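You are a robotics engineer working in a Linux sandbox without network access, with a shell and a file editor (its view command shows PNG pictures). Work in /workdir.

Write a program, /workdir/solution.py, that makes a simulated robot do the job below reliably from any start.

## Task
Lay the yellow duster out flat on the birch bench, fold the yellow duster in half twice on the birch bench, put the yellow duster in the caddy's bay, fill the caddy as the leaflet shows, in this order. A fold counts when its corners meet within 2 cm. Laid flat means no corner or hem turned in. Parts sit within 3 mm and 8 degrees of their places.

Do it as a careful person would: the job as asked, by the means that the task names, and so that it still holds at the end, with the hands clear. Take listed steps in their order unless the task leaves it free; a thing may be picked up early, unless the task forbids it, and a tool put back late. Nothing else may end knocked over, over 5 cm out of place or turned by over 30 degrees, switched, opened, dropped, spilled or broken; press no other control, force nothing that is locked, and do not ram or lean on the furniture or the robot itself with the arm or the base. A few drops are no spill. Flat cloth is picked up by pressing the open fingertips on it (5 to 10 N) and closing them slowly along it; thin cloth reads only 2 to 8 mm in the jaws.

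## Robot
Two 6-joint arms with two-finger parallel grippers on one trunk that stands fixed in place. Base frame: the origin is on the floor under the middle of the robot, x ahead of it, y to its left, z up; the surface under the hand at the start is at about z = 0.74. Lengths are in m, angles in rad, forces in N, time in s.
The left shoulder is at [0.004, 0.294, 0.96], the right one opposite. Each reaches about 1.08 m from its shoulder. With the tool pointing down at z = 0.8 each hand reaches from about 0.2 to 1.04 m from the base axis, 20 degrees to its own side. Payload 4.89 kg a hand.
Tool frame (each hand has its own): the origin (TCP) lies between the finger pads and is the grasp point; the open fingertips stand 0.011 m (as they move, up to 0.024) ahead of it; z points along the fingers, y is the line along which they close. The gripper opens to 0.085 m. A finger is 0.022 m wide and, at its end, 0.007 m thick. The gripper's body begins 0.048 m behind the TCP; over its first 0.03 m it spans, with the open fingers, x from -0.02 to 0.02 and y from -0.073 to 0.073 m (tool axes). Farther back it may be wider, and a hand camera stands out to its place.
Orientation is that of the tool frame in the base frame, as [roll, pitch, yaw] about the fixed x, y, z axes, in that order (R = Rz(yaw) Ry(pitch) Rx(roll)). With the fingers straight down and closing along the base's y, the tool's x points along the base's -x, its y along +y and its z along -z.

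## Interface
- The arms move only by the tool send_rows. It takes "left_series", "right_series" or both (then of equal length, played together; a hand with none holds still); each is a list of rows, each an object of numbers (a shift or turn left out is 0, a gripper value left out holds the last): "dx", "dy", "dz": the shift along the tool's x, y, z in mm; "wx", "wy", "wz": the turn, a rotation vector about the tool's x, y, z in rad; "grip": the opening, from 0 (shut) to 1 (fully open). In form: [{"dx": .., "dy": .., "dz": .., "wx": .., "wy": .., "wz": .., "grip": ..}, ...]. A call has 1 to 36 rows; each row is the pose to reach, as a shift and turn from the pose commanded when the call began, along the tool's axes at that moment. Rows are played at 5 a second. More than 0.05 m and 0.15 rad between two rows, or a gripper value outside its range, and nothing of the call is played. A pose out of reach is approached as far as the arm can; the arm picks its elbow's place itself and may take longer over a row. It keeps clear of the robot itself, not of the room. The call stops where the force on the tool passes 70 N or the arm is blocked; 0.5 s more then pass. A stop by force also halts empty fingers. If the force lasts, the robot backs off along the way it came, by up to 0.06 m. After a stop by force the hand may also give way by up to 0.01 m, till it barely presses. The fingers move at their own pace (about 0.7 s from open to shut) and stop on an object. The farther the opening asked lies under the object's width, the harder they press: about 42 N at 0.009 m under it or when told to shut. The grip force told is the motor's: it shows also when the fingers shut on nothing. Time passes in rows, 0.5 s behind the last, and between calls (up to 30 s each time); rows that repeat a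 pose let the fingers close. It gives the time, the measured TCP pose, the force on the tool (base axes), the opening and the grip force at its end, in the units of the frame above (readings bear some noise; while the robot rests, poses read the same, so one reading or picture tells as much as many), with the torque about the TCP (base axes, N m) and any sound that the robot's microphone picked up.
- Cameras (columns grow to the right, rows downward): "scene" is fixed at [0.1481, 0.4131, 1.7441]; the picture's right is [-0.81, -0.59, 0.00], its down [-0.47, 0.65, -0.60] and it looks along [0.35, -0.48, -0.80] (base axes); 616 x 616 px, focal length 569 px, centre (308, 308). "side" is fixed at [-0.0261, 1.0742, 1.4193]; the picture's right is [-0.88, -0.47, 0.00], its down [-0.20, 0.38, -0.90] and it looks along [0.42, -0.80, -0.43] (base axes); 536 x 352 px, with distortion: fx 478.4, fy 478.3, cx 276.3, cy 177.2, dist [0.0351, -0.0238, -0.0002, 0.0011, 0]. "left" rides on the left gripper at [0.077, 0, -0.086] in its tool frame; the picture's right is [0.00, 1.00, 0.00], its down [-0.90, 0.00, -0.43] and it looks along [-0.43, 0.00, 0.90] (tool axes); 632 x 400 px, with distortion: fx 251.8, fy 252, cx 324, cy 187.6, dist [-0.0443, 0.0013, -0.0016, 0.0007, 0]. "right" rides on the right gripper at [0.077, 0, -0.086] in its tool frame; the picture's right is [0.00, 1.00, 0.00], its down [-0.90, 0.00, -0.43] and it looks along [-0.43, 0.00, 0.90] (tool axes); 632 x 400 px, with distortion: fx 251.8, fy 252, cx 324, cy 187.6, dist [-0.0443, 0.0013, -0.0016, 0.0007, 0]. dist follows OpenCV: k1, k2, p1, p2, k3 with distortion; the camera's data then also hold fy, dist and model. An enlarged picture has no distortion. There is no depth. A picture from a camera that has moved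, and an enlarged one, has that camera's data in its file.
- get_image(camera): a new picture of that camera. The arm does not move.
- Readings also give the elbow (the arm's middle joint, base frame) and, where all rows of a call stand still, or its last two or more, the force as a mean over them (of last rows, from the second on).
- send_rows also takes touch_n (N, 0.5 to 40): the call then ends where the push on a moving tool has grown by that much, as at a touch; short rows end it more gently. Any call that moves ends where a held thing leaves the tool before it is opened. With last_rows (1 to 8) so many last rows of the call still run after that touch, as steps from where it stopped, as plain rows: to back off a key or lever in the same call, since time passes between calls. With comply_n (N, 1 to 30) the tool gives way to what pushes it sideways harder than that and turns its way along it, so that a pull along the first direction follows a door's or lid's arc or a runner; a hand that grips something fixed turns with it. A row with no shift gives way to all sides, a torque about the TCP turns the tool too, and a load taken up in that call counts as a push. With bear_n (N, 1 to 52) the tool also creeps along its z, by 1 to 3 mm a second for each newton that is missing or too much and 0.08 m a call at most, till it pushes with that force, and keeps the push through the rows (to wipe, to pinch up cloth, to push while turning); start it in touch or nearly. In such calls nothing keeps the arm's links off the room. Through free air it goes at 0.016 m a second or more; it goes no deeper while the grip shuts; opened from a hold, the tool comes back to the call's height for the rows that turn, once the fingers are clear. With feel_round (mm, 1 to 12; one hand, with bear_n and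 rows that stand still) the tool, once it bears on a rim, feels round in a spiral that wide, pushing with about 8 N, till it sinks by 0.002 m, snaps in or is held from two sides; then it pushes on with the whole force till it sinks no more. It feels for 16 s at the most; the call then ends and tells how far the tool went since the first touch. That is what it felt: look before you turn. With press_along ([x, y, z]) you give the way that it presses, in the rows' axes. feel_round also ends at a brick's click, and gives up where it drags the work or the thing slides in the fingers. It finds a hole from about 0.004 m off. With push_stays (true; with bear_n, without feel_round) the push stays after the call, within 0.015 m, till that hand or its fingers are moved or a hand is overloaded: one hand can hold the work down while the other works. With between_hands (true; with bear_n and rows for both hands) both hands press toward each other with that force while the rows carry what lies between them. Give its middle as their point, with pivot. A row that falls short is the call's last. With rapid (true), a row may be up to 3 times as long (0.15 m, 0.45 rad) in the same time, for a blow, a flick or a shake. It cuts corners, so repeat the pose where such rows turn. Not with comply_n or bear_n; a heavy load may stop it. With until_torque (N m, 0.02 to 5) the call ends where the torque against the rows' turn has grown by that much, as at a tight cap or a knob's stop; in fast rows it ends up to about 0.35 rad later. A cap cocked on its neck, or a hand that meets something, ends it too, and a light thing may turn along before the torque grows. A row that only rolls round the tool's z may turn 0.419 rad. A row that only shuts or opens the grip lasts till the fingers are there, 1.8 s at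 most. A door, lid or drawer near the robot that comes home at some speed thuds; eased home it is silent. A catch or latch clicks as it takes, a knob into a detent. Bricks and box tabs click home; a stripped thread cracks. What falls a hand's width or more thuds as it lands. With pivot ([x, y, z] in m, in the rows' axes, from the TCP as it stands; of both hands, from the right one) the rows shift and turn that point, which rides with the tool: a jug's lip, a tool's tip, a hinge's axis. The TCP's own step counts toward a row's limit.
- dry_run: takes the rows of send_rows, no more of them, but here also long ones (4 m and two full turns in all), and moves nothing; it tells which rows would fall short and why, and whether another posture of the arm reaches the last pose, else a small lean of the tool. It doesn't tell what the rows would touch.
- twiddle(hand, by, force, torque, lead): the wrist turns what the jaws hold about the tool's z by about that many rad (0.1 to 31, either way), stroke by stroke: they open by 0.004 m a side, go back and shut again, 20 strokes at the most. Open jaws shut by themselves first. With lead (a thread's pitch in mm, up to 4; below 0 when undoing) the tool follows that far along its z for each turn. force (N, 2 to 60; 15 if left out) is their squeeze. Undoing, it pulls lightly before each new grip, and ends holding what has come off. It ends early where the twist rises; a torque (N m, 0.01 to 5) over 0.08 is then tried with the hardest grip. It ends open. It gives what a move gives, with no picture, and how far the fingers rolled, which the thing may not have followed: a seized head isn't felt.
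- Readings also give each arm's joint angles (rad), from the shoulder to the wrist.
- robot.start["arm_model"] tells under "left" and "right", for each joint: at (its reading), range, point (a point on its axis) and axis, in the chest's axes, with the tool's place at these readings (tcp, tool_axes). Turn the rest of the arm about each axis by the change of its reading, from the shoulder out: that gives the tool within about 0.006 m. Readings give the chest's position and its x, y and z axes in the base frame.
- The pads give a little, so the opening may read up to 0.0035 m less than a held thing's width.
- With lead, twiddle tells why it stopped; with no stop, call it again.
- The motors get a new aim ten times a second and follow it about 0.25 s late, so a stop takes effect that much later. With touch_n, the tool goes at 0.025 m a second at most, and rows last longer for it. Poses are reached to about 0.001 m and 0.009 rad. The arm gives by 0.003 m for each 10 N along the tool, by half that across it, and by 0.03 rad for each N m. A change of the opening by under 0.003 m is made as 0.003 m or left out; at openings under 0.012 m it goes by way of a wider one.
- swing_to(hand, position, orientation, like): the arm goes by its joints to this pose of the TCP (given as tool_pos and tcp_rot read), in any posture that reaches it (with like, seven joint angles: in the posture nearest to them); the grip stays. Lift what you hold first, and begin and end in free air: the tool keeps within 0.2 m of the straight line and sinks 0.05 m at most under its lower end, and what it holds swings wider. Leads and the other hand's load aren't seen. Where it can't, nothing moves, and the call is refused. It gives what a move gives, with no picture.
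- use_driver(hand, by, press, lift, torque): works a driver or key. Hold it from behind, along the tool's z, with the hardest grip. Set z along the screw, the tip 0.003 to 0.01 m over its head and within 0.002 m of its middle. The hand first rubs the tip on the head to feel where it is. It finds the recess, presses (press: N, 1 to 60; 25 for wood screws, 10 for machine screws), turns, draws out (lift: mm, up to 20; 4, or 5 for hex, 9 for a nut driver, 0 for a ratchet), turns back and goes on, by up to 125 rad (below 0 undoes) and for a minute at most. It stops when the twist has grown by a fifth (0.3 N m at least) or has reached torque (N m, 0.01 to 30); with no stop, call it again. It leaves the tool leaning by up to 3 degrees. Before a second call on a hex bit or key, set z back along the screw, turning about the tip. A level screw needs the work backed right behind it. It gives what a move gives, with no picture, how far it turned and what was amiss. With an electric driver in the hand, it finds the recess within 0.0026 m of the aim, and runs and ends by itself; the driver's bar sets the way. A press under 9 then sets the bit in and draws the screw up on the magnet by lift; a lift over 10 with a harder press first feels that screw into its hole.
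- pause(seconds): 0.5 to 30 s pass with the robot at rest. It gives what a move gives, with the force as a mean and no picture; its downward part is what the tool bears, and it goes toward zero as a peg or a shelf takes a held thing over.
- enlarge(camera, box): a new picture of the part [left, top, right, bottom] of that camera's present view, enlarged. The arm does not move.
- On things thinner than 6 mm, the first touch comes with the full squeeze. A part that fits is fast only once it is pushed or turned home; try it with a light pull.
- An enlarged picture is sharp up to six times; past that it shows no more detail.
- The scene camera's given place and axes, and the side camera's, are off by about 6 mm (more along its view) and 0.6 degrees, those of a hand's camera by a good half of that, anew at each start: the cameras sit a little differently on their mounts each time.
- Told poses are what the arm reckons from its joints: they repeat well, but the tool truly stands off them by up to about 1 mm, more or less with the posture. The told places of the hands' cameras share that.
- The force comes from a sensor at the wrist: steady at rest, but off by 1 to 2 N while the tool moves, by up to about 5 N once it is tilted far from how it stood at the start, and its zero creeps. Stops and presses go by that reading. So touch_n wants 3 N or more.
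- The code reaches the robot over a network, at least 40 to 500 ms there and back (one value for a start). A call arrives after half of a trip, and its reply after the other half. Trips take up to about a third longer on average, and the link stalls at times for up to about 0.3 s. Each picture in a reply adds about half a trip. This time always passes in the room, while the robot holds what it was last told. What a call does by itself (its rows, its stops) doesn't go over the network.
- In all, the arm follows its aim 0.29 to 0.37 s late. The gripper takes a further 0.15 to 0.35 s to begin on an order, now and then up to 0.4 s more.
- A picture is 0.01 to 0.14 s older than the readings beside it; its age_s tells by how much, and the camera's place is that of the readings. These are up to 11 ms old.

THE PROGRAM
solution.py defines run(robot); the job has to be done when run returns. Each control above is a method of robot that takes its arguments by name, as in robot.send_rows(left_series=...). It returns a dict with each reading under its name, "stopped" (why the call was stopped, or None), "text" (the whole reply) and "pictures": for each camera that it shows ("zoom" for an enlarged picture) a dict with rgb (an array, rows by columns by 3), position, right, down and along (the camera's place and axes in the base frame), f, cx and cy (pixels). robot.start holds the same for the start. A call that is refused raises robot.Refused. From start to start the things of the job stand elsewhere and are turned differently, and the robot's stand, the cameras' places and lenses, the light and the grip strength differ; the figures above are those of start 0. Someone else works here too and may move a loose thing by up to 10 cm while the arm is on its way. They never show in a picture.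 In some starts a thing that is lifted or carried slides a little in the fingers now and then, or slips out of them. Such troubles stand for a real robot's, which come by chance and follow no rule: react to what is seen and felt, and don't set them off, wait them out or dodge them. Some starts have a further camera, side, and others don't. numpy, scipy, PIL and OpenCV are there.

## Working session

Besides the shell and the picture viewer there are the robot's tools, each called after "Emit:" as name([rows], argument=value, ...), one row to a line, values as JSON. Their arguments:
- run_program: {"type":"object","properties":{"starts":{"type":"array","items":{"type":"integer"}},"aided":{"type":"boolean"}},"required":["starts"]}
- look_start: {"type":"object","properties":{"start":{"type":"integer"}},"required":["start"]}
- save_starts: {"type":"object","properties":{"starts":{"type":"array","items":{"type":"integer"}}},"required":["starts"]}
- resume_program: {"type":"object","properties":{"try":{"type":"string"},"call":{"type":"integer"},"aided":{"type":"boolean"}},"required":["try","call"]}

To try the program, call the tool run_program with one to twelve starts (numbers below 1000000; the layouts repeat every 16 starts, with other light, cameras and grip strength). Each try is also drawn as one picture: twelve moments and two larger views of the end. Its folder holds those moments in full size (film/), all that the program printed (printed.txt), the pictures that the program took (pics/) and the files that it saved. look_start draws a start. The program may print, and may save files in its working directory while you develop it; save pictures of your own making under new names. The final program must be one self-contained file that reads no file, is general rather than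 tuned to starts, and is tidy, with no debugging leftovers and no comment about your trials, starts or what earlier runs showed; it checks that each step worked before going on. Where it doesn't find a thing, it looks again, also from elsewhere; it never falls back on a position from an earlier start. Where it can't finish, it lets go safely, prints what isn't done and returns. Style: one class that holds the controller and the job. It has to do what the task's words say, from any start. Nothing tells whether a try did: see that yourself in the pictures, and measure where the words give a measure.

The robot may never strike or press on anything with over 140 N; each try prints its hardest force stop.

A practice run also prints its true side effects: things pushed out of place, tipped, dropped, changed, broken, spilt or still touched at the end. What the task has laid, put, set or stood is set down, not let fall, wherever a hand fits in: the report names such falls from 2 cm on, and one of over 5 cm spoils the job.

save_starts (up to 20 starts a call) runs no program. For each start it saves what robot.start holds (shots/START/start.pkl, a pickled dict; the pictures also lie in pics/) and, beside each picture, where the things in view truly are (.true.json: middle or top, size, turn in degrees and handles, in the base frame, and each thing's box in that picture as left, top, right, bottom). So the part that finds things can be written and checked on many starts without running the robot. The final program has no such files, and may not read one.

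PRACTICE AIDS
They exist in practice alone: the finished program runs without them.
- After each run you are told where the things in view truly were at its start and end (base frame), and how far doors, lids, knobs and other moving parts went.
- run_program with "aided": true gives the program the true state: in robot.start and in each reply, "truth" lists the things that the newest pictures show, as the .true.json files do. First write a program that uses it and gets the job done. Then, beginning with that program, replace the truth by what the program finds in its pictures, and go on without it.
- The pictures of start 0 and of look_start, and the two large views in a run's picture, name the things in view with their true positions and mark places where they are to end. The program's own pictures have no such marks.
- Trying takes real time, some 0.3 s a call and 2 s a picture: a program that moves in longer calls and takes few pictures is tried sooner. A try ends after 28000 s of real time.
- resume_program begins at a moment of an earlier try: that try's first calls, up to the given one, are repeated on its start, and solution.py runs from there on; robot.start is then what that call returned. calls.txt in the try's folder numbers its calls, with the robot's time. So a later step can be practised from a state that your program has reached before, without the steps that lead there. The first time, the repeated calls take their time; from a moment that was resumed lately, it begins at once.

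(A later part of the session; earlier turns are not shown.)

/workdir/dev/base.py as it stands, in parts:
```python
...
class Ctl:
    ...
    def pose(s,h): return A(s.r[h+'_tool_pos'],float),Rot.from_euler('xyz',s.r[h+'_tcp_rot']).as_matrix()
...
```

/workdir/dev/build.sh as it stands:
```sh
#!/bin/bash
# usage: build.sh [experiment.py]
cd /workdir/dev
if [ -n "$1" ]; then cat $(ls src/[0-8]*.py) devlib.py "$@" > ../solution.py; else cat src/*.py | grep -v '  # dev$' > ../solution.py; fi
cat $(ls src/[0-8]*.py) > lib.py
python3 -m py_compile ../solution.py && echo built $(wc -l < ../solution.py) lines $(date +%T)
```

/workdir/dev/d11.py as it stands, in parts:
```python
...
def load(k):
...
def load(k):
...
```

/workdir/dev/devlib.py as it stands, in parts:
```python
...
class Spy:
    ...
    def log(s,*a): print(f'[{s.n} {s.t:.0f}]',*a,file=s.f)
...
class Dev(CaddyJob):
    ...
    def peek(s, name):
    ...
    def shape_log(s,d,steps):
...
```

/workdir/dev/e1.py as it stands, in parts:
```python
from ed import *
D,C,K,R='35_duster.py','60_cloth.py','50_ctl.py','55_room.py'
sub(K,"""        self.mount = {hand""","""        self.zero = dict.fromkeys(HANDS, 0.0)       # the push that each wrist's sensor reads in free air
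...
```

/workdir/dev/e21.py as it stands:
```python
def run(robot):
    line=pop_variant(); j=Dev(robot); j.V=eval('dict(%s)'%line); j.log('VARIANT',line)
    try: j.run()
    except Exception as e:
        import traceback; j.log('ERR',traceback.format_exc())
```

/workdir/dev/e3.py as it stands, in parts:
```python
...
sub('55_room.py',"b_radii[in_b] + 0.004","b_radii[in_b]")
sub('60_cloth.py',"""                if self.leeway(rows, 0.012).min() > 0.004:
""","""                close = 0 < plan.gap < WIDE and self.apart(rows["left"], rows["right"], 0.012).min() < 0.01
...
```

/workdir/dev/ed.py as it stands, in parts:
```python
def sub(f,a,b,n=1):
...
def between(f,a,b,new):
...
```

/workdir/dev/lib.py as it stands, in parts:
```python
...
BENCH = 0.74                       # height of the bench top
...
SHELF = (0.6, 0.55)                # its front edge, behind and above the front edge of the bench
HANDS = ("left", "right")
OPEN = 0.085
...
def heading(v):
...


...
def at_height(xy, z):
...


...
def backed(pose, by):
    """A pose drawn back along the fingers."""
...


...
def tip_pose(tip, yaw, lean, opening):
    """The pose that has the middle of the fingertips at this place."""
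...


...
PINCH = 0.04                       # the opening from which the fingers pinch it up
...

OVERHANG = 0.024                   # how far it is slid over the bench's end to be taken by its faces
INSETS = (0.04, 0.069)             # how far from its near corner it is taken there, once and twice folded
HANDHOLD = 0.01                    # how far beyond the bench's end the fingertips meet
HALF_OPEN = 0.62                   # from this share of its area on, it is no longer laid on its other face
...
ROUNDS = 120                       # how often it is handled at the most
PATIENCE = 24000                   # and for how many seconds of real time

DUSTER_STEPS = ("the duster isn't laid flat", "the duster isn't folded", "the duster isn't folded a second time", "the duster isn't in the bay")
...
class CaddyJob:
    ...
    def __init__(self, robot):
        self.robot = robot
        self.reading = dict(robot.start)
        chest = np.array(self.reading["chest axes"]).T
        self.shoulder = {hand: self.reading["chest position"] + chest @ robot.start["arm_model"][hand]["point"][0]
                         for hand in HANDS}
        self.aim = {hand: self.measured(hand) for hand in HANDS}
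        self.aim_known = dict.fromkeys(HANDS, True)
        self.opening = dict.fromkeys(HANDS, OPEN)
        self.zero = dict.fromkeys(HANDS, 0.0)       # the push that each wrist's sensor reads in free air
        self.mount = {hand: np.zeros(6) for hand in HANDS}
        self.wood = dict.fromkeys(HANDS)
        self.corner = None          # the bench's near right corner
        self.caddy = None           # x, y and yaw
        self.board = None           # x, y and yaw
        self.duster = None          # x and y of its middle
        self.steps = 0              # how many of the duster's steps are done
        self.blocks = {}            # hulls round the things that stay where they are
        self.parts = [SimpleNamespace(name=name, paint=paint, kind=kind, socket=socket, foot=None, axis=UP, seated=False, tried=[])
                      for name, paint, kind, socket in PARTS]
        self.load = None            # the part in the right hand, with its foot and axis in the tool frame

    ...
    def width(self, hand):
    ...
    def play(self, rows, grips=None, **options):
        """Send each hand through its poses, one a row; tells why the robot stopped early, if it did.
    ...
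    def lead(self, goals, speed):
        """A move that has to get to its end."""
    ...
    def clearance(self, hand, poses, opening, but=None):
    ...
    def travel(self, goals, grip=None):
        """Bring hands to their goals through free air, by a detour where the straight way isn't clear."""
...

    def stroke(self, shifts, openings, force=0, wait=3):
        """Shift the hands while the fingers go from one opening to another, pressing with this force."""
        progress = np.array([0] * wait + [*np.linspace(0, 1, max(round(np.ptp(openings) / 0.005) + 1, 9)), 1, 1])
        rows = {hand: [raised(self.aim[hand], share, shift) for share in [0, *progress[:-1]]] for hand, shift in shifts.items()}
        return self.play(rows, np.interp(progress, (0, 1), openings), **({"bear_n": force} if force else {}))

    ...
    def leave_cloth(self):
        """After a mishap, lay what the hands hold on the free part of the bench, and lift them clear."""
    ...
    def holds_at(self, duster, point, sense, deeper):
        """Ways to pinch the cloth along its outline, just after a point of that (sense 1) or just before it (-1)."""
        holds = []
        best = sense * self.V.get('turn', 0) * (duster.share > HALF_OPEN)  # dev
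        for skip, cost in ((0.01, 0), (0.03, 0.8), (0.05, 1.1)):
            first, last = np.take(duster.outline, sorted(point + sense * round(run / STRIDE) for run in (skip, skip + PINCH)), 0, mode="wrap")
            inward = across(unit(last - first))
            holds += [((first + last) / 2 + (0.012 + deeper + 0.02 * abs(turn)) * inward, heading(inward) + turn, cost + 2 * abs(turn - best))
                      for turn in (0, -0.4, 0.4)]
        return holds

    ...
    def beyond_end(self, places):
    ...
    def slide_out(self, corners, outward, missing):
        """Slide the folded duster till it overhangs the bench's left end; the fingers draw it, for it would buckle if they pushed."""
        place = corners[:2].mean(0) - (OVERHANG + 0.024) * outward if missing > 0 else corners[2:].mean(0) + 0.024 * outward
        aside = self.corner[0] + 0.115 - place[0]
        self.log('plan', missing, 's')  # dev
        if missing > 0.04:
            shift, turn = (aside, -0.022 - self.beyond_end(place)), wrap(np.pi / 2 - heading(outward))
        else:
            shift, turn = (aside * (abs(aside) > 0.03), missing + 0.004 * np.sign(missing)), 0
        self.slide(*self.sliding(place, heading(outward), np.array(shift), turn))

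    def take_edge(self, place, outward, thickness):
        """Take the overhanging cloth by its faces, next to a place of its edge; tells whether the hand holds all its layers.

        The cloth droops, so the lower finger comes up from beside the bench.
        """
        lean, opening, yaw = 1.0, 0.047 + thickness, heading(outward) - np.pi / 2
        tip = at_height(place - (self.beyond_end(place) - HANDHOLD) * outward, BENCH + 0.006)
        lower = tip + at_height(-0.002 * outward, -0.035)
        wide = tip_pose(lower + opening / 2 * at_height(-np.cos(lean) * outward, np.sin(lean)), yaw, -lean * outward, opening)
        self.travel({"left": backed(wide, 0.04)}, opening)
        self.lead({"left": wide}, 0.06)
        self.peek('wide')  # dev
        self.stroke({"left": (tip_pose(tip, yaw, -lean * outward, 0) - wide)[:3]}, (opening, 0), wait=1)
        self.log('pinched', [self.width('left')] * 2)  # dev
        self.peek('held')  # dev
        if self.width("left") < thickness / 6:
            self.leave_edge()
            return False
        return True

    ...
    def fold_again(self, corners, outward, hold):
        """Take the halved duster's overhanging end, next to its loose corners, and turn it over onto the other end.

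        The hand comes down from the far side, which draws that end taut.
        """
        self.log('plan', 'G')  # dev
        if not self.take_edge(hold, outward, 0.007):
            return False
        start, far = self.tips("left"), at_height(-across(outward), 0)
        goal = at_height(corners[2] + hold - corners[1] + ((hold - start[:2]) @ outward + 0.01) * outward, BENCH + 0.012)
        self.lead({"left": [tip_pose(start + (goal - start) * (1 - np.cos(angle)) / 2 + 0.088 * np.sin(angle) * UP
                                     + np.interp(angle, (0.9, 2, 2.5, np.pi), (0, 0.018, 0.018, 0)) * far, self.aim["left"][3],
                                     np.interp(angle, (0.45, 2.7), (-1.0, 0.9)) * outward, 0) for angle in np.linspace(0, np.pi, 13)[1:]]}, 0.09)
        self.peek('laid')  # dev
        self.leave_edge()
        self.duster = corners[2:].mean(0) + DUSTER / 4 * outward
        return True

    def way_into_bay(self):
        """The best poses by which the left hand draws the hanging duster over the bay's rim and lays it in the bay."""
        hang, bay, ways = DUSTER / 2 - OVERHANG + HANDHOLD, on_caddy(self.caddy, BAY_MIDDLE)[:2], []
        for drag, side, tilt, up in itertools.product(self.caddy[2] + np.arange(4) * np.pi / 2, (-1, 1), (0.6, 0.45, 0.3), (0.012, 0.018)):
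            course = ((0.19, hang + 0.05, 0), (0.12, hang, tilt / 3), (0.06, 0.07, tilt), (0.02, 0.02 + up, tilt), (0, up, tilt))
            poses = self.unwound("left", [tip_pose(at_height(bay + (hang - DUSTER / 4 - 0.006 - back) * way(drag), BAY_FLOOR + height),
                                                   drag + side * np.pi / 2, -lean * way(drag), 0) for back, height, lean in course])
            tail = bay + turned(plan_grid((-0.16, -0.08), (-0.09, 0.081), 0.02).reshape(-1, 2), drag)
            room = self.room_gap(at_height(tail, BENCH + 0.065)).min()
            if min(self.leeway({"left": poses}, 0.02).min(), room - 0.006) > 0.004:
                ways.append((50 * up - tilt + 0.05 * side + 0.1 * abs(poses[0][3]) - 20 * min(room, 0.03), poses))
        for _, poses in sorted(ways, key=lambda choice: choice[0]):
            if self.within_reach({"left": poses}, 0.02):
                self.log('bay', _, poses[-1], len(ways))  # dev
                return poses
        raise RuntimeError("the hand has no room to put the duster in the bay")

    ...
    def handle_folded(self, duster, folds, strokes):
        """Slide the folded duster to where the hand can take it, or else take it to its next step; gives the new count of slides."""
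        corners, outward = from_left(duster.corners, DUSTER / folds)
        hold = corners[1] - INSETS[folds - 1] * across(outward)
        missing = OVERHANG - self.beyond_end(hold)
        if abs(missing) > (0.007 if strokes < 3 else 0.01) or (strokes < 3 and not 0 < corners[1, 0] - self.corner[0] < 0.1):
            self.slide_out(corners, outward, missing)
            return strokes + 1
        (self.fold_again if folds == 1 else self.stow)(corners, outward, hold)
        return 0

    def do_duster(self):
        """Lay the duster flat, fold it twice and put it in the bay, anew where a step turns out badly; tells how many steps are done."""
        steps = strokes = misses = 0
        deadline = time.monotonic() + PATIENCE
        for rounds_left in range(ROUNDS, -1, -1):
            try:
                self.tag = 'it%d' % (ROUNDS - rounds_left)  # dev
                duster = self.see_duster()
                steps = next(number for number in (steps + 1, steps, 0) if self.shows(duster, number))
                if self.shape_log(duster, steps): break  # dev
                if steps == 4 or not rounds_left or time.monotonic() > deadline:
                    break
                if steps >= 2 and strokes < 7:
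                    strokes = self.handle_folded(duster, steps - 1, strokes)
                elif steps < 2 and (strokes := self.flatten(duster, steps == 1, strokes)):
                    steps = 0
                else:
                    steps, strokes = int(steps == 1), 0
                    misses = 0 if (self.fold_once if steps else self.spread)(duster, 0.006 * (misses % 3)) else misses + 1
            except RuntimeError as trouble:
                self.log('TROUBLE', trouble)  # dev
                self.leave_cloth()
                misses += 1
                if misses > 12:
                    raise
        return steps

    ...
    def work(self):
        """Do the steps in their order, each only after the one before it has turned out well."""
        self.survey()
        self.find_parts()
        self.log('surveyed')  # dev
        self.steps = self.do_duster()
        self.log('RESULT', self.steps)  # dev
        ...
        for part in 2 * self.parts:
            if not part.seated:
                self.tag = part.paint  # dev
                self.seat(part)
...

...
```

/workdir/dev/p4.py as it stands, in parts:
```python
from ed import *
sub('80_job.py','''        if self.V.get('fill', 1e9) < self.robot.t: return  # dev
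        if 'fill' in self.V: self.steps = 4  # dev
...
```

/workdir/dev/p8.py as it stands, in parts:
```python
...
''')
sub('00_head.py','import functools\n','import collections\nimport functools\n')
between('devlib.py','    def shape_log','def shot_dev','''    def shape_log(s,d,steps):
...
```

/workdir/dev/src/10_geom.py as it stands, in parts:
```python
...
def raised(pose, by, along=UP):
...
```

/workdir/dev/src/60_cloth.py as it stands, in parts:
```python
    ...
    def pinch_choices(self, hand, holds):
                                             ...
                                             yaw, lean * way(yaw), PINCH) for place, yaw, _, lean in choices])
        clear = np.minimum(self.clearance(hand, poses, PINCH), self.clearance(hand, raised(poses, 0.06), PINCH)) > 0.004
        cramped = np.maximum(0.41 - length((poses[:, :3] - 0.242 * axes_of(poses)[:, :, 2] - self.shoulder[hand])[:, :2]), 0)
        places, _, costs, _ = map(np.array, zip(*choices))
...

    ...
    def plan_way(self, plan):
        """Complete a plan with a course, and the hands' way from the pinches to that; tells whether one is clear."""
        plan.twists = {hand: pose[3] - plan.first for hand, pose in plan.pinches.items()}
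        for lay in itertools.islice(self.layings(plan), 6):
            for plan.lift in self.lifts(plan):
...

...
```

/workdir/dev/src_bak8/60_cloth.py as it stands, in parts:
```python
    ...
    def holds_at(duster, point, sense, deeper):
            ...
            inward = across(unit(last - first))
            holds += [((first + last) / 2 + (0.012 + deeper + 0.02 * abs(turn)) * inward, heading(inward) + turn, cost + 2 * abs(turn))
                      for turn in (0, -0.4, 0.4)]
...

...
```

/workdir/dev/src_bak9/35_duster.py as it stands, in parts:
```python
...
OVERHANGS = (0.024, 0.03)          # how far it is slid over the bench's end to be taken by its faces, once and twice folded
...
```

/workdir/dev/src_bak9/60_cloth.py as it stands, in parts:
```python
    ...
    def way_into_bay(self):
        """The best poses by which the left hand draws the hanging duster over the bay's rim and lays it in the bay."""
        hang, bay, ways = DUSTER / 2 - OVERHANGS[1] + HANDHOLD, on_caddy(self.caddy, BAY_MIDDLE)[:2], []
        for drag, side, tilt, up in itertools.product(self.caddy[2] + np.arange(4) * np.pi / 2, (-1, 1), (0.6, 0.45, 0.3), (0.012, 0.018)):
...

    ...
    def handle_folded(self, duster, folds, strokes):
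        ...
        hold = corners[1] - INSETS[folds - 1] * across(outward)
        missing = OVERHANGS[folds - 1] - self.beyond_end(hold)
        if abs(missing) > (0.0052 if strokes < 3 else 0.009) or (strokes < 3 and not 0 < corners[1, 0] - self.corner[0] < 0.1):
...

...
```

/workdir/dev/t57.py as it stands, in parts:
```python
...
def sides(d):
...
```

```bash
cd /workdir/dev; cp -r src src_bak10; cat > p1.py <<'EOF'
from ed import *
sub('60_cloth.py', """        best = sense * self.V.get('turn', 0) * (duster.share > HALF_OPEN)  # dev
""", "")
sub('60_cloth.py', "cost + 2 * abs(turn - best))", "cost + 2 * abs(turn))")
between('60_cloth.py', "        The cloth droops, so the lower finger comes up from beside the bench.", "        self.log('pinched', [self.width('left')] * 2)  # dev",
'''        The cloth droops, so the lower finger first comes up from beside the bench; then the upper one closes on it.
        """
        lean, wide = 1.0, 0.047 + thickness
        tip = at_height(place - (self.beyond_end(place) - HANDHOLD) * outward, BENCH + 0.006)
        below, closing = at_height(-0.002 * outward, -0.035), at_height(-np.cos(lean) * outward, np.sin(lean))
        openings = [wide, *np.linspace(wide, 0, round(wide / 0.005) + 1), 0, 0]
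        poses = [tip_pose(tip + np.interp(opening, (0.01 + thickness, wide), (0, 1)) * below + opening / 2 * closing,
                          heading(outward) - np.pi / 2, -lean * outward, opening) for opening in openings]
        self.travel({"left": backed(poses[0], 0.04)}, wide)
        self.lead({"left": poses[0]}, 0.06)
        self.peek('wide')  # dev
        self.play({"left": [poses[0], *poses[:-1]]}, openings)
''')
sub('35_duster.py', """OVERHANG = 0.024                   # how far it is slid over the bench's end to be taken by its faces
INSETS = (0.04, 0.069)             # how far from its near corner it is taken there, once and twice folded""",
"""OVERHANGS = (0.024, 0.028)         # how far it is slid over the bench's end to be taken by its faces, once and twice folded
INSETS = (0.04, 0.069)             # how far from its near corner it is taken there""")
sub('35_duster.py', """PATIENCE = 24000                   # and for how many seconds of real time
""", "")
sub('00_head.py', """HANDS = ("left", "right")""", """PATIENCE = 26000                   # seconds of real time after which no further step is begun
HANDS = ("left", "right")""")
sub('60_cloth.py', "corners[:2].mean(0) - (OVERHANG + 0.024) * outward", "corners[:2].mean(0) - 0.05 * outward")
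sub('60_cloth.py', "DUSTER / 2 - OVERHANG + HANDHOLD", "DUSTER / 2 - OVERHANGS[1] + HANDHOLD")
sub('60_cloth.py', "missing = OVERHANG - self", "missing = OVERHANGS[folds - 1] - self")
sub('60_cloth.py', "@ outward + 0.01) * outward, BENCH + 0.012)", "@ outward + 0.011) * outward, BENCH + 0.012)")
sub('60_cloth.py', """        deadline = time.monotonic() + PATIENCE
""", "")
sub('60_cloth.py', "time.monotonic() > deadline:", "time.monotonic() > self.deadline:")
sub('50_ctl.py', """        self.reading = dict(robot.start)
""", """        self.deadline = time.monotonic() + PATIENCE
        self.reading = dict(robot.start)
""")
sub('80_job.py', "if not part.seated:\n", "if not part.seated and time.monotonic() < self.deadline:\n")
sub('60_cloth.py', """                if self.shape_log(duster, steps): break  # dev
""", """                print(f"Duster: {steps} of 4 steps done; it covers {duster.share:.1%} of its area, with sides of {duster.sides.round(3).tolist()} m.")
                if self.shape_log(duster, steps): break  # dev
""")
sub('60_cloth.py', """                self.log('TROUBLE', trouble)  # dev
                self.leave_cloth()""", """                print(f"Looking again: {trouble}.")
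                self.leave_cloth()""")
sub('60_cloth.py', "def stroke(self, shifts, openings, force=0, wait=3):", "def stroke(self, shifts, openings, force=0, wait=3):")
EOF
cat ed.py; timeout 20 python3 p1.py; sed -n '/def take_edge/,/def leave_edge/p' src/60_cloth.py; sed -n 236,283p src/70_fill.py; grep -n "OVERHANG\b" src/* *.py | grep -v "^lib.py" | head
```

```text
def sub(f,a,b,n=1):
    p='/workdir/dev/'+(f if f.startswith(('dev','e')) else 'src/'+f); s=open(p).read(); assert a in s,(f,a); assert n==0 or s.count(a)==n,(f,a,s.count(a)); open(p,'w').write(s.replace(a,b))
def between(f,a,b,new):
    p='/workdir/dev/'+(f if f.startswith(('dev','e')) else 'src/'+f); s=open(p).read(); i=s.index(a); j=s.index(b,i+1) if b else len(s); open(p,'w').write(s[:i]+new+s[j:])
    def take_edge(self, place, outward, thickness):
        """Take the overhanging cloth by its faces, next to a place of its edge; tells whether the hand holds all its layers.

        The cloth droops, so the lower finger first comes up from beside the bench; then the upper one closes on it.
        """
        lean, wide = 1.0, 0.047 + thickness
        tip = at_height(place - (self.beyond_end(place) - HANDHOLD) * outward, BENCH + 0.006)
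        below, closing = at_height(-0.002 * outward, -0.035), at_height(-np.cos(lean) * outward, np.sin(lean))
        openings = [wide, *np.linspace(wide, 0, round(wide / 0.005) + 1), 0, 0]
        poses = [tip_pose(tip + np.interp(opening, (0.01 + thickness, wide), (0, 1)) * below + opening / 2 * closing,
                          heading(outward) - np.pi / 2, -lean * outward, opening) for opening in openings]
        self.travel({"left": backed(poses[0], 0.04)}, wide)
        self.lead({"left": poses[0]}, 0.06)
        self.peek('wide')  # dev
        self.play({"left": [poses[0], *poses[:-1]]}, openings)
        self.log('pinched', [self.width('left')] * 2)  # dev
        self.peek('held')  # dev
        if self.width("left") < thickness / 6:
            self.leave_edge()
            return False
        return True

    def leave_edge(self):
            raise RuntimeError("a part doesn't go into its socket")
        self.release(2 * part.kind.radius + 0.01, part.kind.height - part.kind.grip + 0.02)
        part.seated = True
        self.put_caddy(self.caddy)
        self.check_sockets()

    def check_sockets(self):
        """Look at the caddy, and strike off the parts that don't stand in their sockets."""
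        for _ in range(3):
            slants = turned(np.array([(0.15, 0.35), (-0.15, -0.35)]), self.caddy[2])
            views = self.look_round("right", on_caddy(self.caddy, (0, -0.1)), (0.11, 0.11, 0.02), 0.32, slants)
            if any([self.sight_caddy(view) for view in views]):
                break
            self.log("TROUBLE caddy unseen")  # dev
            self.find_caddy("right")
        self.log("sockets", np.array([colour_fits(views, p.kind, [p.paint], p.foot[None], UP[None], 0.022)[0, 0] for p in self.parts if p.seated]).round(2))  # dev
        for part in self.parts:
            if part.seated and colour_fits(views, part.kind, [part.paint], part.foot[None], UP[None], 0.022)[0, 0] < part.kind.least_fit:
                part.seated, part.foot = False, None

    def put_back(self):
        """Leave the right hand empty and clear of things, with its load back where it came from."""
        self.move({"right": raised(self.aim["right"], 0.015)}, 0.05)
        if self.holds_load():
            self.set_down(self.load.taken, self.load.back, 0.04)
        self.load = None

    def seat(self, part):
        """Get a part into its socket, from wherever and however it is; tells whether that worked."""
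        for _ in range(9):
            try:
                if part.foot is None and not self.find_parts(part):
                    return False
                found = self.inspect(part)
                self.part_log(part, found)  # dev
                if not found:
                    part.foot = None
                elif part.axis[2] < 0.9 and part.kind is not BRUSH:
                    self.turn_up(part)
                else:
                    self.insert(part)
                    if part.seated:
                        return True
            except RuntimeError as trouble:
                self.log("TROUBLE", trouble)  # dev
                self.put_back()
                part.foot = None
        return False
e1.py:16:      "OVERHANG = 0.024                   # how far it is slid over the bench's end to be taken by its faces\nINSETS = (0.04, 0.069)             # how far from its near corner it is taken there, once and twice folded")
e1.py:91:sub(C,"(overhang + 0.024) * outward","(OVERHANG + 0.024) * outward")
e1.py:96:sub(C,"OVERHANGS[1] + HANDHOLD","OVERHANG + HANDHOLD")
e1.py:97:sub(C,"missing = OVERHANGS[folds - 1] -","missing = OVERHANG -")
f1.py:1:OVERHANG, BITE = 0.032, 0.02
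f1.py:10:        back = OVERHANG + 0.022
f1.py:12:        end = tip_pose(at_height(self.corner + (0.105, BENCH_SIZE[1] + OVERHANG - back), BENCH + 0.008), np.pi / 2, (0, 0), OPEN)
p1.py:19:sub('35_duster.py', """OVERHANG = 0.024                   # how far it is slid over the bench's end to be taken by its faces
p1.py:27:sub('60_cloth.py', "corners[:2].mean(0) - (OVERHANG + 0.024) * outward", "corners[:2].mean(0) - 0.05 * outward")
p1.py:28:sub('60_cloth.py', "DUSTER / 2 - OVERHANG + HANDHOLD", "DUSTER / 2 - OVERHANGS[1] + HANDHOLD")
```

```bash
cd /workdir/runs; ls 055_start157; cut -c1-230 055_start157/printed.txt | head -70
```

```text
calls.txt
film
film.png
log.txt
note021.pkl
note027.pkl
note033.pkl
pics
printed.txt
shape_it0.pkl
shape_it1.pkl
shape_it2.pkl
shape_it3.pkl
solution.py
start.pkl
tick
view001.pkl
view002.pkl
view003.pkl
view004.pkl
view005.pkl
view006.pkl
view007.pkl
view008.pkl
view009.pkl
view010.pkl
view011.pkl
view012.pkl
view013.pkl
view014.pkl
view015.pkl
view016.pkl
view017.pkl
view018.pkl
view019.pkl
view020.pkl
view021.pkl
view022.pkl
view023.pkl
view024.pkl
view025.pkl
view026.pkl
view027.pkl
view028.pkl
view029.pkl
view030.pkl
view031.pkl
view032.pkl
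view033.pkl
view034.pkl
view035.pkl
view036.pkl
view037.pkl
view038.pkl
view039.pkl
Not done: the duster isn't laid flat; the duster isn't folded; the duster isn't folded a second time; the duster isn't in the bay; the pine stain bottle isn't in its socket; the cherry stain bottle isn't in its socket; the mahogan
```

```bash
cd /workdir/runs; cut -c1-260 055_start157/log.txt | head -60; echo; cut -c1-200 055_start156/log.txt | grep -v "zero\|hem" | head -40
```

```text
[0 0] VARIANT turn=.4,peek=1,lax=1,limit=24,fill=0
[16 28] cal left [0.5307 0.0337 5.6665] [ 0.0015 -0.0018 -0.0033  0.0004  0.0034  0.0008] 9.914827232674452e-05 [7, 8, 8]
[23 50] cal right [0.5312 0.0349 5.6647] [ 0.0026 -0.      0.0008  0.0005  0.001   0.0005] 0.0001033386266472907 [8, 8, 8]
[29 61] parts 0 [ 0.526  -0.32    0.0262] pine 0.65 e-0.9,-0.2,-0.4 t87/90 | cher 0.50 e-0.9,-0.4,0.0 t0/0 | maho 0.58 e-0.9,-0.3,0.0 t0/0 | waln 0.48 e-0.8,-0.4,0.0 t0/0 | ebon 0.41 e-0.9,-0.4,0.0 t0/0 | whit 0.50 e-0.6,-0.2,0.5 t0/0 | dark 0.27 e-0.8,0.1,0.5
[29 61] surveyed
[41 85] WALL 142 142 9 142
[41 85] SHAPE it0 stage 0 area 0.307 sides [613  10 557 129] gap 379 skew 84 h90 45 TRUE open 0.31 half 119 quarter 212 top 50 cz 8 bay 0
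[42 85] hem 0 [[0.431, 0.171], [0.637, 0.222]] 1.9686959167806002
[42 85] plan cost 1.9686959167806002 splay {'left': 0, 'right': 0.7} first 0.07630908090584856 [0.6156 0.366  0.746 ] course 0 E
[46 105] zero [np.float64(-0.9547964083816864), np.float64(-0.4)]
[46 105] pinched [0.0089, 0.002] [0.0089, 0.002] None ['left', 'right']
[52 119] zero [np.float64(-0.9547964083816864), np.float64(-0.4)]
[52 119] pinched [0.0092] [0.0089] None ['left']
[58 134] zero [np.float64(-0.9547964083816864), np.float64(-0.4)]
[58 134] pinched [0.0083] [0.0079] None ['left']
[60 142] stretch 0.09373242311986571 0.1137324231198657 0.11373242311986576
[77 178] WALL 722 722 15 722
[77 178] SHAPE it1 stage 0 area 0.654 sides [181 184 275 258] gap 5 skew -13 h90 20 TRUE open 0.66 half 195 quarter 330 top 28 cz 3 bay 0
[78 178] hem 0 [[0.37, 0.279], [0.624, 0.274]] 1.4379408875710928
[78 178] plan cost 1.4379408875710928 splay {'left': 0, 'right': 0.5} first -0.0010278315505350196 [0.5624 0.426  0.746 ] course 1 E
[82 206] zero [np.float64(1.0585790146553036), np.float64(-0.4)]
[82 206] pinched [0.002, 0.0023] [0.002, 0.0023] None ['left', 'right']
[84 214] stretch 0.16239352904551693 0.26239352904551705 0.17781767850611901
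[101 251] WALL 1142 1142 28 1142
[101 251] SHAPE it2 stage 0 area 0.852 sides [254 216 273 272] gap 18 skew 31 h90 5 TRUE open 0.85 half 220 quarter 380 top 20 cz 5 bay 0
[101 251] hem 0.152 [[0.313, 0.561], [0.321, 0.317]] None
[102 251] hem 0.152 [[0.321, 0.317], [0.578, 0.297]] 1.6636647553307655
[102 251] plan cost 1.6636647553307655 splay {'left': 0, 'right': 0.25} first -0.07432187624025328 [0.5323 0.426  0.746 ] course 0 E
[106 279] zero [np.float64(0.7776835894009123), np.float64(-0.2)]
[106 279] pinched [0.002, 0.0017] [0.002, 0.0017] None ['left', 'right']
[108 286] stretch 0.17903569963372715 0.2690356996337272 0.1948920516441113
[125 324] WALL 1597 1597 42 1597
[125 324] SHAPE it3 stage 0 area 0.832 sides [216 253 276 274] gap 29 skew 5 h90 5 TRUE open 0.85 half 199 quarter 307 top 18 cz 2 bay 0
[125 324] RESULT 0
[127 331] RESULT ["the duster isn't laid flat", "the duster isn't folded", "the duster isn't folded a second time", "the duster isn't in the bay", "the pine stain bottle isn't in its socket", "the cherry stain bottle isn't in its socket", "the mahogany stain b

[0 0] VARIANT turn=.4,peek=1,lax=1,limit=24,fill=0
[16 31] cal left [0.5668 0.0006 4.7843] [-0.0004 -0.0013  0.0054  0.0025  0.0008 -0.0023] 0.00012326075224625344 [8, 8, 8]
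[23 54] cal right [0.5667 0.0007 4.7844] [ 0.0027  0.0016  0.0044  0.0034 -0.0016 -0.001 ] 6.328106033037605e-05 [8, 8, 7]
[29 66] parts 0 [ 0.578  -0.322   0.0524] pine 0.37 e1.1,-0.9,0.0 t0/0 | cher 0.50 e0.9,-2.2,0.0 t0/0 | maho 0.84 e0.3,-0.9,-0.3 t89/90 | waln 0.50 e1.1,-1.6,0.0 t0/0 | ebon 0.43 e0.7,-2.4,0.0 t0/0 | 
[29 66] surveyed
[41 92] WALL 151 151 9 151
[41 92] SHAPE it0 stage 0 area 0.255 sides [ 79 145 220 168] gap 26 skew -57 h90 41 TRUE open 0.27 half 143 quarter 223 top 52 cz 14 bay 0
[42 92] plan cost 0.6138103311391243 splay {'left': 0, 'right': 0} first -0.14722912203414976 [0.6671 0.294  0.746 ] course 0 E
[46 110] pinched [0.0021, 0.0021] [0.0021, 0.0021] None ['left', 'right']
[48 123] stretch 0.1325556221963683 0.31255562219636845 0.2748364113479016
[65 162] WALL 536 536 12 536
[65 162] SHAPE it1 stage 0 area 0.602 sides [ 63 291 266 357] gap 41 skew 101 h90 17 TRUE open 0.62 half 246 quarter 366 top 27 cz 21 bay 0
[66 162] plan cost 6.0941949631559815 splay {'left': 0, 'right': 0} first 0.762707089281397 [0.6641 0.284  0.746 ] course 0 X
[70 180] pinched [0.0021, 0.0021] [0.0021, 0.0021] None ['left', 'right']
[72 187] stretch 0.16772206741302317 0.24772206741302324 0.197153093282939
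[89 225] WALL 905 905 15 904
[89 225] SHAPE it2 stage 0 area 0.798 sides [226 234 245 283] gap 16 skew -15 h90 8 TRUE open 0.79 half 194 quarter 328 top 30 cz 23 bay 0
[89 225] plan [-0.2137 -0.0594] d0
[90 225] plan cost 0.5057335842065337 splay {'left': 0, 'right': 0} first 0.05112690830091293 [0.6658 0.284  0.746 ] course 0 E
[94 270] pinched [0.0021, 0.0021] [0.0021, 0.0021] None ['left', 'right']
[96 277] stretch 0.13863802275657897 0.24863802275657906 0.15064165784737174
[113 317] WALL 1423 1423 46 1423
[113 317] SHAPE it3 stage 0 area 0.807 sides [227 226 260 278] gap 12 skew -25 h90 8 TRUE open 0.81 half 197 quarter 332 top 27 cz 20 bay 0
[114 317] plan [ 0.0264 -0.0702] D
[117 329] slid 0.7 [-0.4  2.   5.1]
[129 348] WALL 1523 1523 47 1523
[129 348] SHAPE it4 stage 0 area 0.824 sides [232 232 262 275] gap 8 skew -11 h90 7 TRUE open 0.82 half 196 quarter 334 top 21 cz 14 bay 0
[129 348] RESULT 0
[131 356] RESULT ["the duster isn't laid flat", "the duster isn't folded", "the duster isn't folded a second time", "the duster isn't in the bay", "the pine stain bottle isn't in its socket", "the che
```

View /workdir/runs/055_start157/film.png

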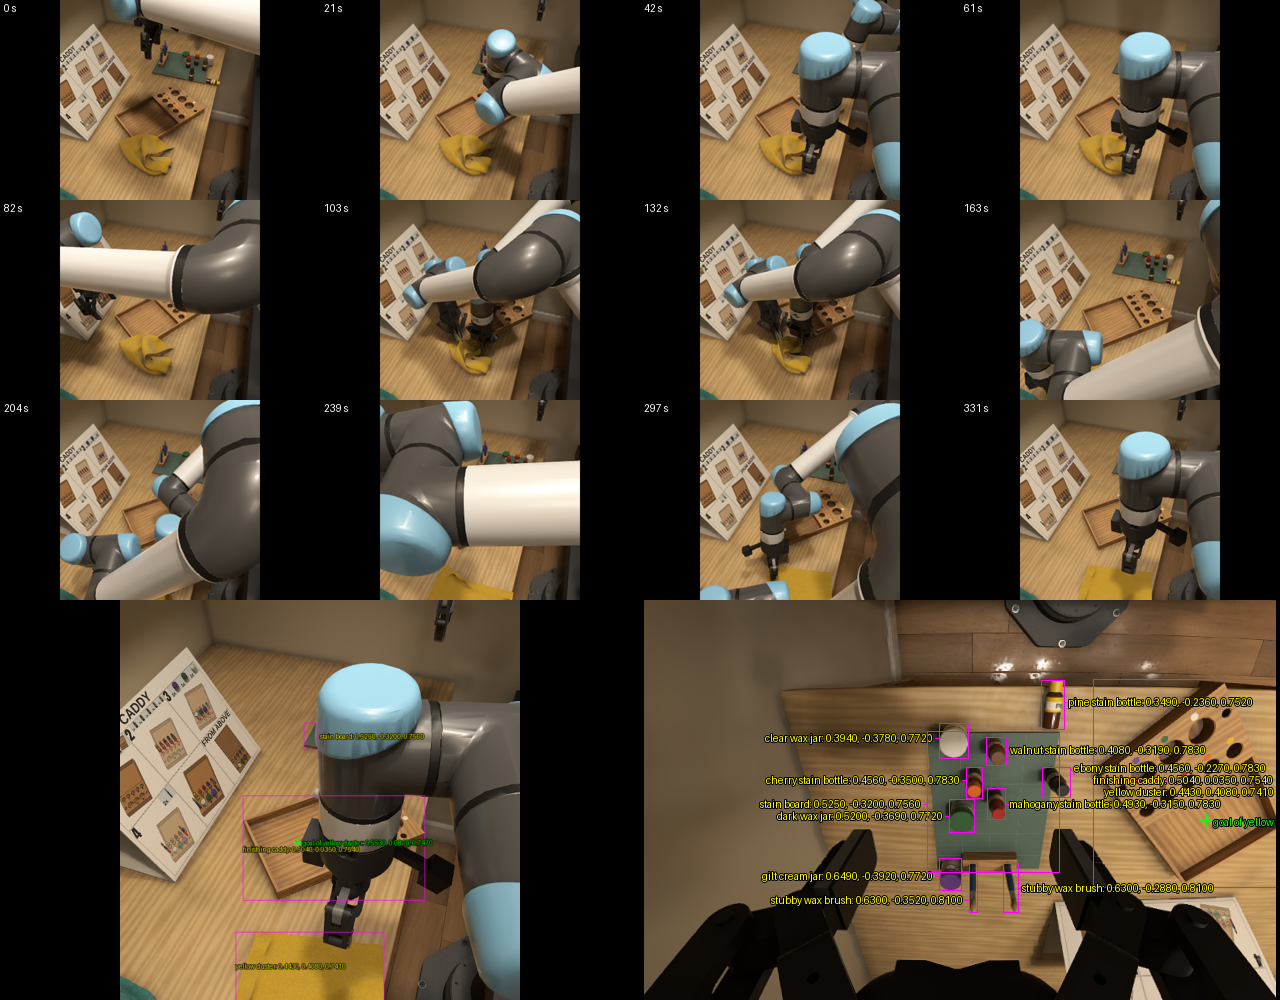

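```bash
cd /workdir/runs/055_start157; sed -n 1,3p calls.txt | cut -c1-300; grep -n "" calls.txt | sed -n 38,66p | cut -c1-220; ls film pics | head -60 | tr '\n' ' '; cd /workdir/dev; timeout 60 python3 - <<'EOF'
import pickle, numpy as np
n=pickle.load(open('/workdir/runs/055_start157/note021.pkl','rb'))
print({k:(v if k!='pinches' else {h:np.round(p,3) for h,p in v.items()}) for k,v in n.items()} if isinstance(n,dict) else n)
EOF
```

```text
1 3.3 s send_rows
2 3.5 s get_image
3 3.8 s get_image
38:38 82.4 s send_rows
39:39 82.6 s enlarge
40:40 85.3 s send_rows
41:41 85.7 s enlarge
42:42 91.0 s dry_run
43:43 96.2 s send_rows
44:44 98.0 s send_rows
45:45 103.1 s send_rows
46:46 105.1 s send_rows
47:47 106.3 s send_rows
48:48 110.2 s send_rows
49:49 111.2 s send_rows
50:50 112.2 s send_rows
51:51 117.2 s send_rows
52:52 119.2 s send_rows
53:53 120.4 s send_rows
54:54 124.6 s send_rows
55:55 125.5 s send_rows
56:56 126.6 s send_rows
57:57 131.7 s send_rows
58:58 133.7 s send_rows
59:59 139.9 s send_rows
60:60 142.1 s send_rows
61:61 142.2 s dry_run
62:62 143.2 s send_rows
63:63 149.8 s send_rows
64:64 153.8 s send_rows
65:65 155.6 s send_rows
66:66 162.6 s send_rows
film: 00_0s.png 01_21s.png 02_42s.png 03_61s.png 04_82s.png 05_103s.png 06_132s.png 07_163s.png 08_204s.png 09_239s.png 10_297s.png 11_331s.png  pics: 000_left.json 000_left.png 000_right.json 000_right.png 000_scene.json 000_scene.png 000_side.json 000_side.png 002_left.json 002_left.png 003_right.json 003_right.png 006_left.json 006_left.png 007_right.json 007_right.png 009_left.json 009_left.png 012_zoom.json 012_zoom.png 014_zoom.json 014_zoom.png 017_zoom.json 017_zoom.png 020_zoom.json 020_zoom.png 024_zoom.json 024_zoom.png 027_zoom.json 027_zoom.png 030_zoom.json 030_zoom.png 033_zoom.json 033_zoom.png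 035_zoom.json 035_zoom.png 038_zoom.json 038_zoom.png 042_left.json 042_left.png 043_zoom.json 043_zoom.png 046_zoom.json 046_zoom.png 048_zoom.json {'pinches': {'left': array([ 0.592,  0.183,  0.776, -0.827, -0.508,  0.552]), 'right': array([0.462, 0.176, 0.768, 1.381, 0.   , 0.   ])}, 'hem': [(array([0.43075691, 0.17099502]),), (array([0.63685134, 0.22154977]),)]}
```

```bash
cd /workdir/runs/055_start157; timeout 60 python3 - <<'EOF'
from PIL import Image
import glob
f=sorted(glob.glob('film/*'))
print(f)
sel=[f[i] for i in (4,5,6,7)]
ims=[Image.open(x).convert('RGB') for x in sel]
w,h=ims[0].size
M=Image.new('RGB',(2*w,2*h))
for k,i in enumerate(ims): M.paste(i,((k%2)*w,(k//2)*h))
M.save('/workdir/v/a.png'); print(M.size)
EOF
```

```text
['film/00_0s.png', 'film/01_21s.png', 'film/02_42s.png', 'film/03_61s.png', 'film/04_82s.png', 'film/05_103s.png', 'film/06_132s.png', 'film/07_163s.png', 'film/08_204s.png', 'film/09_239s.png', 'film/10_297s.png', 'film/11_331s.png']
(1280, 800)
```

View /workdir/v/a.png

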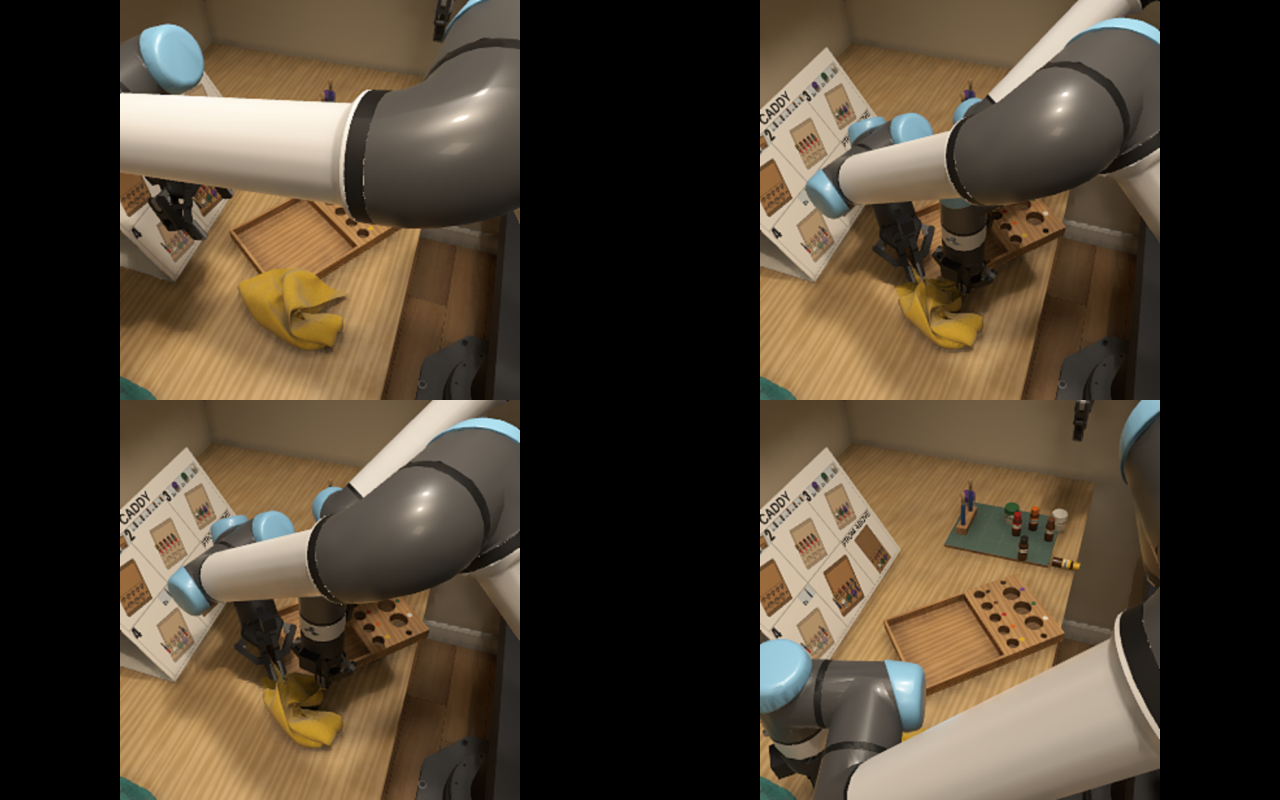

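```bash
cd /workdir/dev; cat > p2.py <<'EOF'
from ed import *
sub('60_cloth.py', """        clear = np.minimum(self.clearance(hand, poses, PINCH), self.clearance(hand, raised(poses, 0.06), PINCH)) > 0.004
""", """        clear = np.min([self.clearance(hand, raised(poses, rise), opening)
                        for rise, opening in ((0.06, PINCH), (0, PINCH), (0, PINCH / 2), (0, 0))], 0) > 0.004
""")
sub('60_cloth.py', """        plan.twists = {hand: pose[3] - plan.first for hand, pose in plan.pinches.items()}
""", """        if any(self.clearance(hand, raised(pose, 1, plan.shifts[hand]), 0.004) < 0.002 for hand, pose in plan.pinches.items()):
            return False
        plan.twists = {hand: pose[3] - plan.first for hand, pose in plan.pinches.items()}
""")
EOF
timeout 20 python3 p2.py; cat t74.py | head -50; sed -n '/^def hand_balls/,/^def arm_balls/p' src/10_geom.py
```

```text
from mock import *
import pickle,glob,re
from multiprocessing import Pool
def one(d):
    n=int(d[-3:]); out=[d[-3:]]
    V=[pickle.load(open(f,'rb')) for f in sorted(glob.glob(d+'/view*.pkl'))[-1:]]
    for f in sorted(glob.glob(d+'/shape_it*.pkl'),key=lambda f:int(f.split('_it')[1][:-4])):
        tag,steps,t,D=pickle.load(open(f,'rb'))
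        if tag!='it0': continue
        j=Dev(M(n%16)); L=[]; j.log=lambda *a:L.append(a); j.true_room(); j.restore(V[0]['state']); j.V=dict(turn=0); j.note=lambda **k:0
        j.move({h:j.parked(h) for h in HANDS}); j.duster=D.corners.mean(0); t0=time.time(); st=j.duster.copy()
        def see():
            import copy; E=copy.copy(D); s=j.duster-st; E.outline=D.outline+s; E.corners=D.corners+s; return E
        j.see_duster=see; j.carry=lambda p:p
        try: p=j.spread(D,0); out.append('%s:%.2f%s %d/%.0f,c%.1f,%.0fs'%(tag[2:],D.share,''.join(a[-1] for a in L if a[0]=='plan'),sum(a[0]=='hem' for a in L),p.gap*1000,p.cost,time.time()-t0))
        except RuntimeError as e: out.append(tag+str(e))
    return ' | '.join(out)
if __name__=='__main__':
    for r in Pool(2).imap(one,sorted(glob.glob('/workdir/runs/054_*'))): print(r)
def hand_balls(opening):
    """Balls (x, y, z, radius in the tool frame) that cover the gripper and its camera."""
    half, tip = opening / 2, tip_reach(opening)
    balls = [(0, 0, -0.092, 0.040), (0, 0, -0.125, 0.042), (0.05, 0, -0.112, 0.018), (-0.04, 0, -0.108, 0.018)]
    balls += [(0.082 + dx, dy, -0.098 + dx * 0.48, 0.019) for dx in (-0.011, 0.011) for dy in (-0.011, 0.011)]
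    for side in (-1, 1):
        balls += [(x, side * (half + 0.0037), tip - z, 0.0037)
                  for x in (-0.0075, 0, 0.0075) for z in (0.0037, 0.010, 0.017, 0.025, 0.033)]
        balls += [(x, side * (half + y), tip - z, r) for x in (-0.007, 0.007)
                  for y, z, r in ((0.006, 0.030, 0.006), (0.009, 0.039, 0.008), (0.018, 0.048, 0.009),
                                  (0.024, 0.058, 0.008))]
        balls += [(0, side * (0.045 + half * 0.35), -0.062, 0.016), (0, side * (0.012 + half / 2), -0.058, 0.02)]
    return np.array(balls)


def arm_balls(shoulder, poses):
```

```bash
cd /workdir/dev; ./build.sh e21.py; sed -e "s#054_\*#055_*#" -e "s#p.cost,time.time()-t0))#p.cost,time.time()-t0)+str([np.round(q[:3],3).tolist() for q in p.pinches.values()]))#" t74.py > t75.py; timeout 200 python3 -u t75.py; for d in /workdir/runs/055_*; do grep -m1 "plan cost" $d/log.txt | cut -c1-30; done | tr '\n' ' '
```

```text
built 2191 lines 09:45:43
148 | 0:0.22 1/156,c0.4,1s[[0.726, 0.253, 0.768], [0.542, 0.242, 0.77]]
150 | 0:0.30 1/120,c0.5,1s[[0.646, 0.274, 0.768], [0.492, 0.245, 0.77]]
151 | 0:0.30 1/132,c0.4,1s[[0.674, 0.237, 0.768], [0.516, 0.211, 0.77]]
152 | 0:0.26 1/142,c0.4,2s[[0.593, 0.183, 0.768], [0.429, 0.159, 0.77]]
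154 | 0:0.28 1/85,c1.6,2s[[0.619, 0.199, 0.77], [0.525, 0.157, 0.77]]
155 | 0:0.24 1/103,c1.0,1s[[0.588, 0.237, 0.768], [0.461, 0.3, 0.769]]
156 | 0:0.26 1/133,c0.6,1s[[0.693, 0.204, 0.768], [0.532, 0.213, 0.77]]
157 | 0:0.31 2/81,c8.4,2s[[0.462, 0.187, 0.77], [0.552, 0.169, 0.775]]
159 | 0:0.28 1/104,c0.5,1s[[0.708, 0.32, 0.768], [0.573, 0.283, 0.77]]
161 | 0:0.27 1/92,c0.5,1s[[0.727, 0.287, 0.768], [0.623, 0.236, 0.77]]
162 | 0:0.27 1/128,c5.9,1s[[0.49, 0.333, 0.768], [0.619, 0.246, 0.768]]
163 | 0:0.25 1/140,c0.8,1s[[0.746, 0.292, 0.768], [0.582, 0.326, 0.769]]
[42 81] plan cost 0.4351316395 [42 87] plan cost 0.4537563101 [42 81] plan cost 0.4148480714 [42 89] plan cost 0.4186253974 [42 94] plan cost 1.3783245099 [42 94] plan cost 0.9730588841 [42 92] plan cost 0.6138103311 [42 85] plan cost 1.9686959167 [42 80] plan cost 0.5089585759 [42 91] plan cost 0.5093844415 [42 95] plan cost 5.9042341110 [42 87] plan cost 0.7959864382 
```

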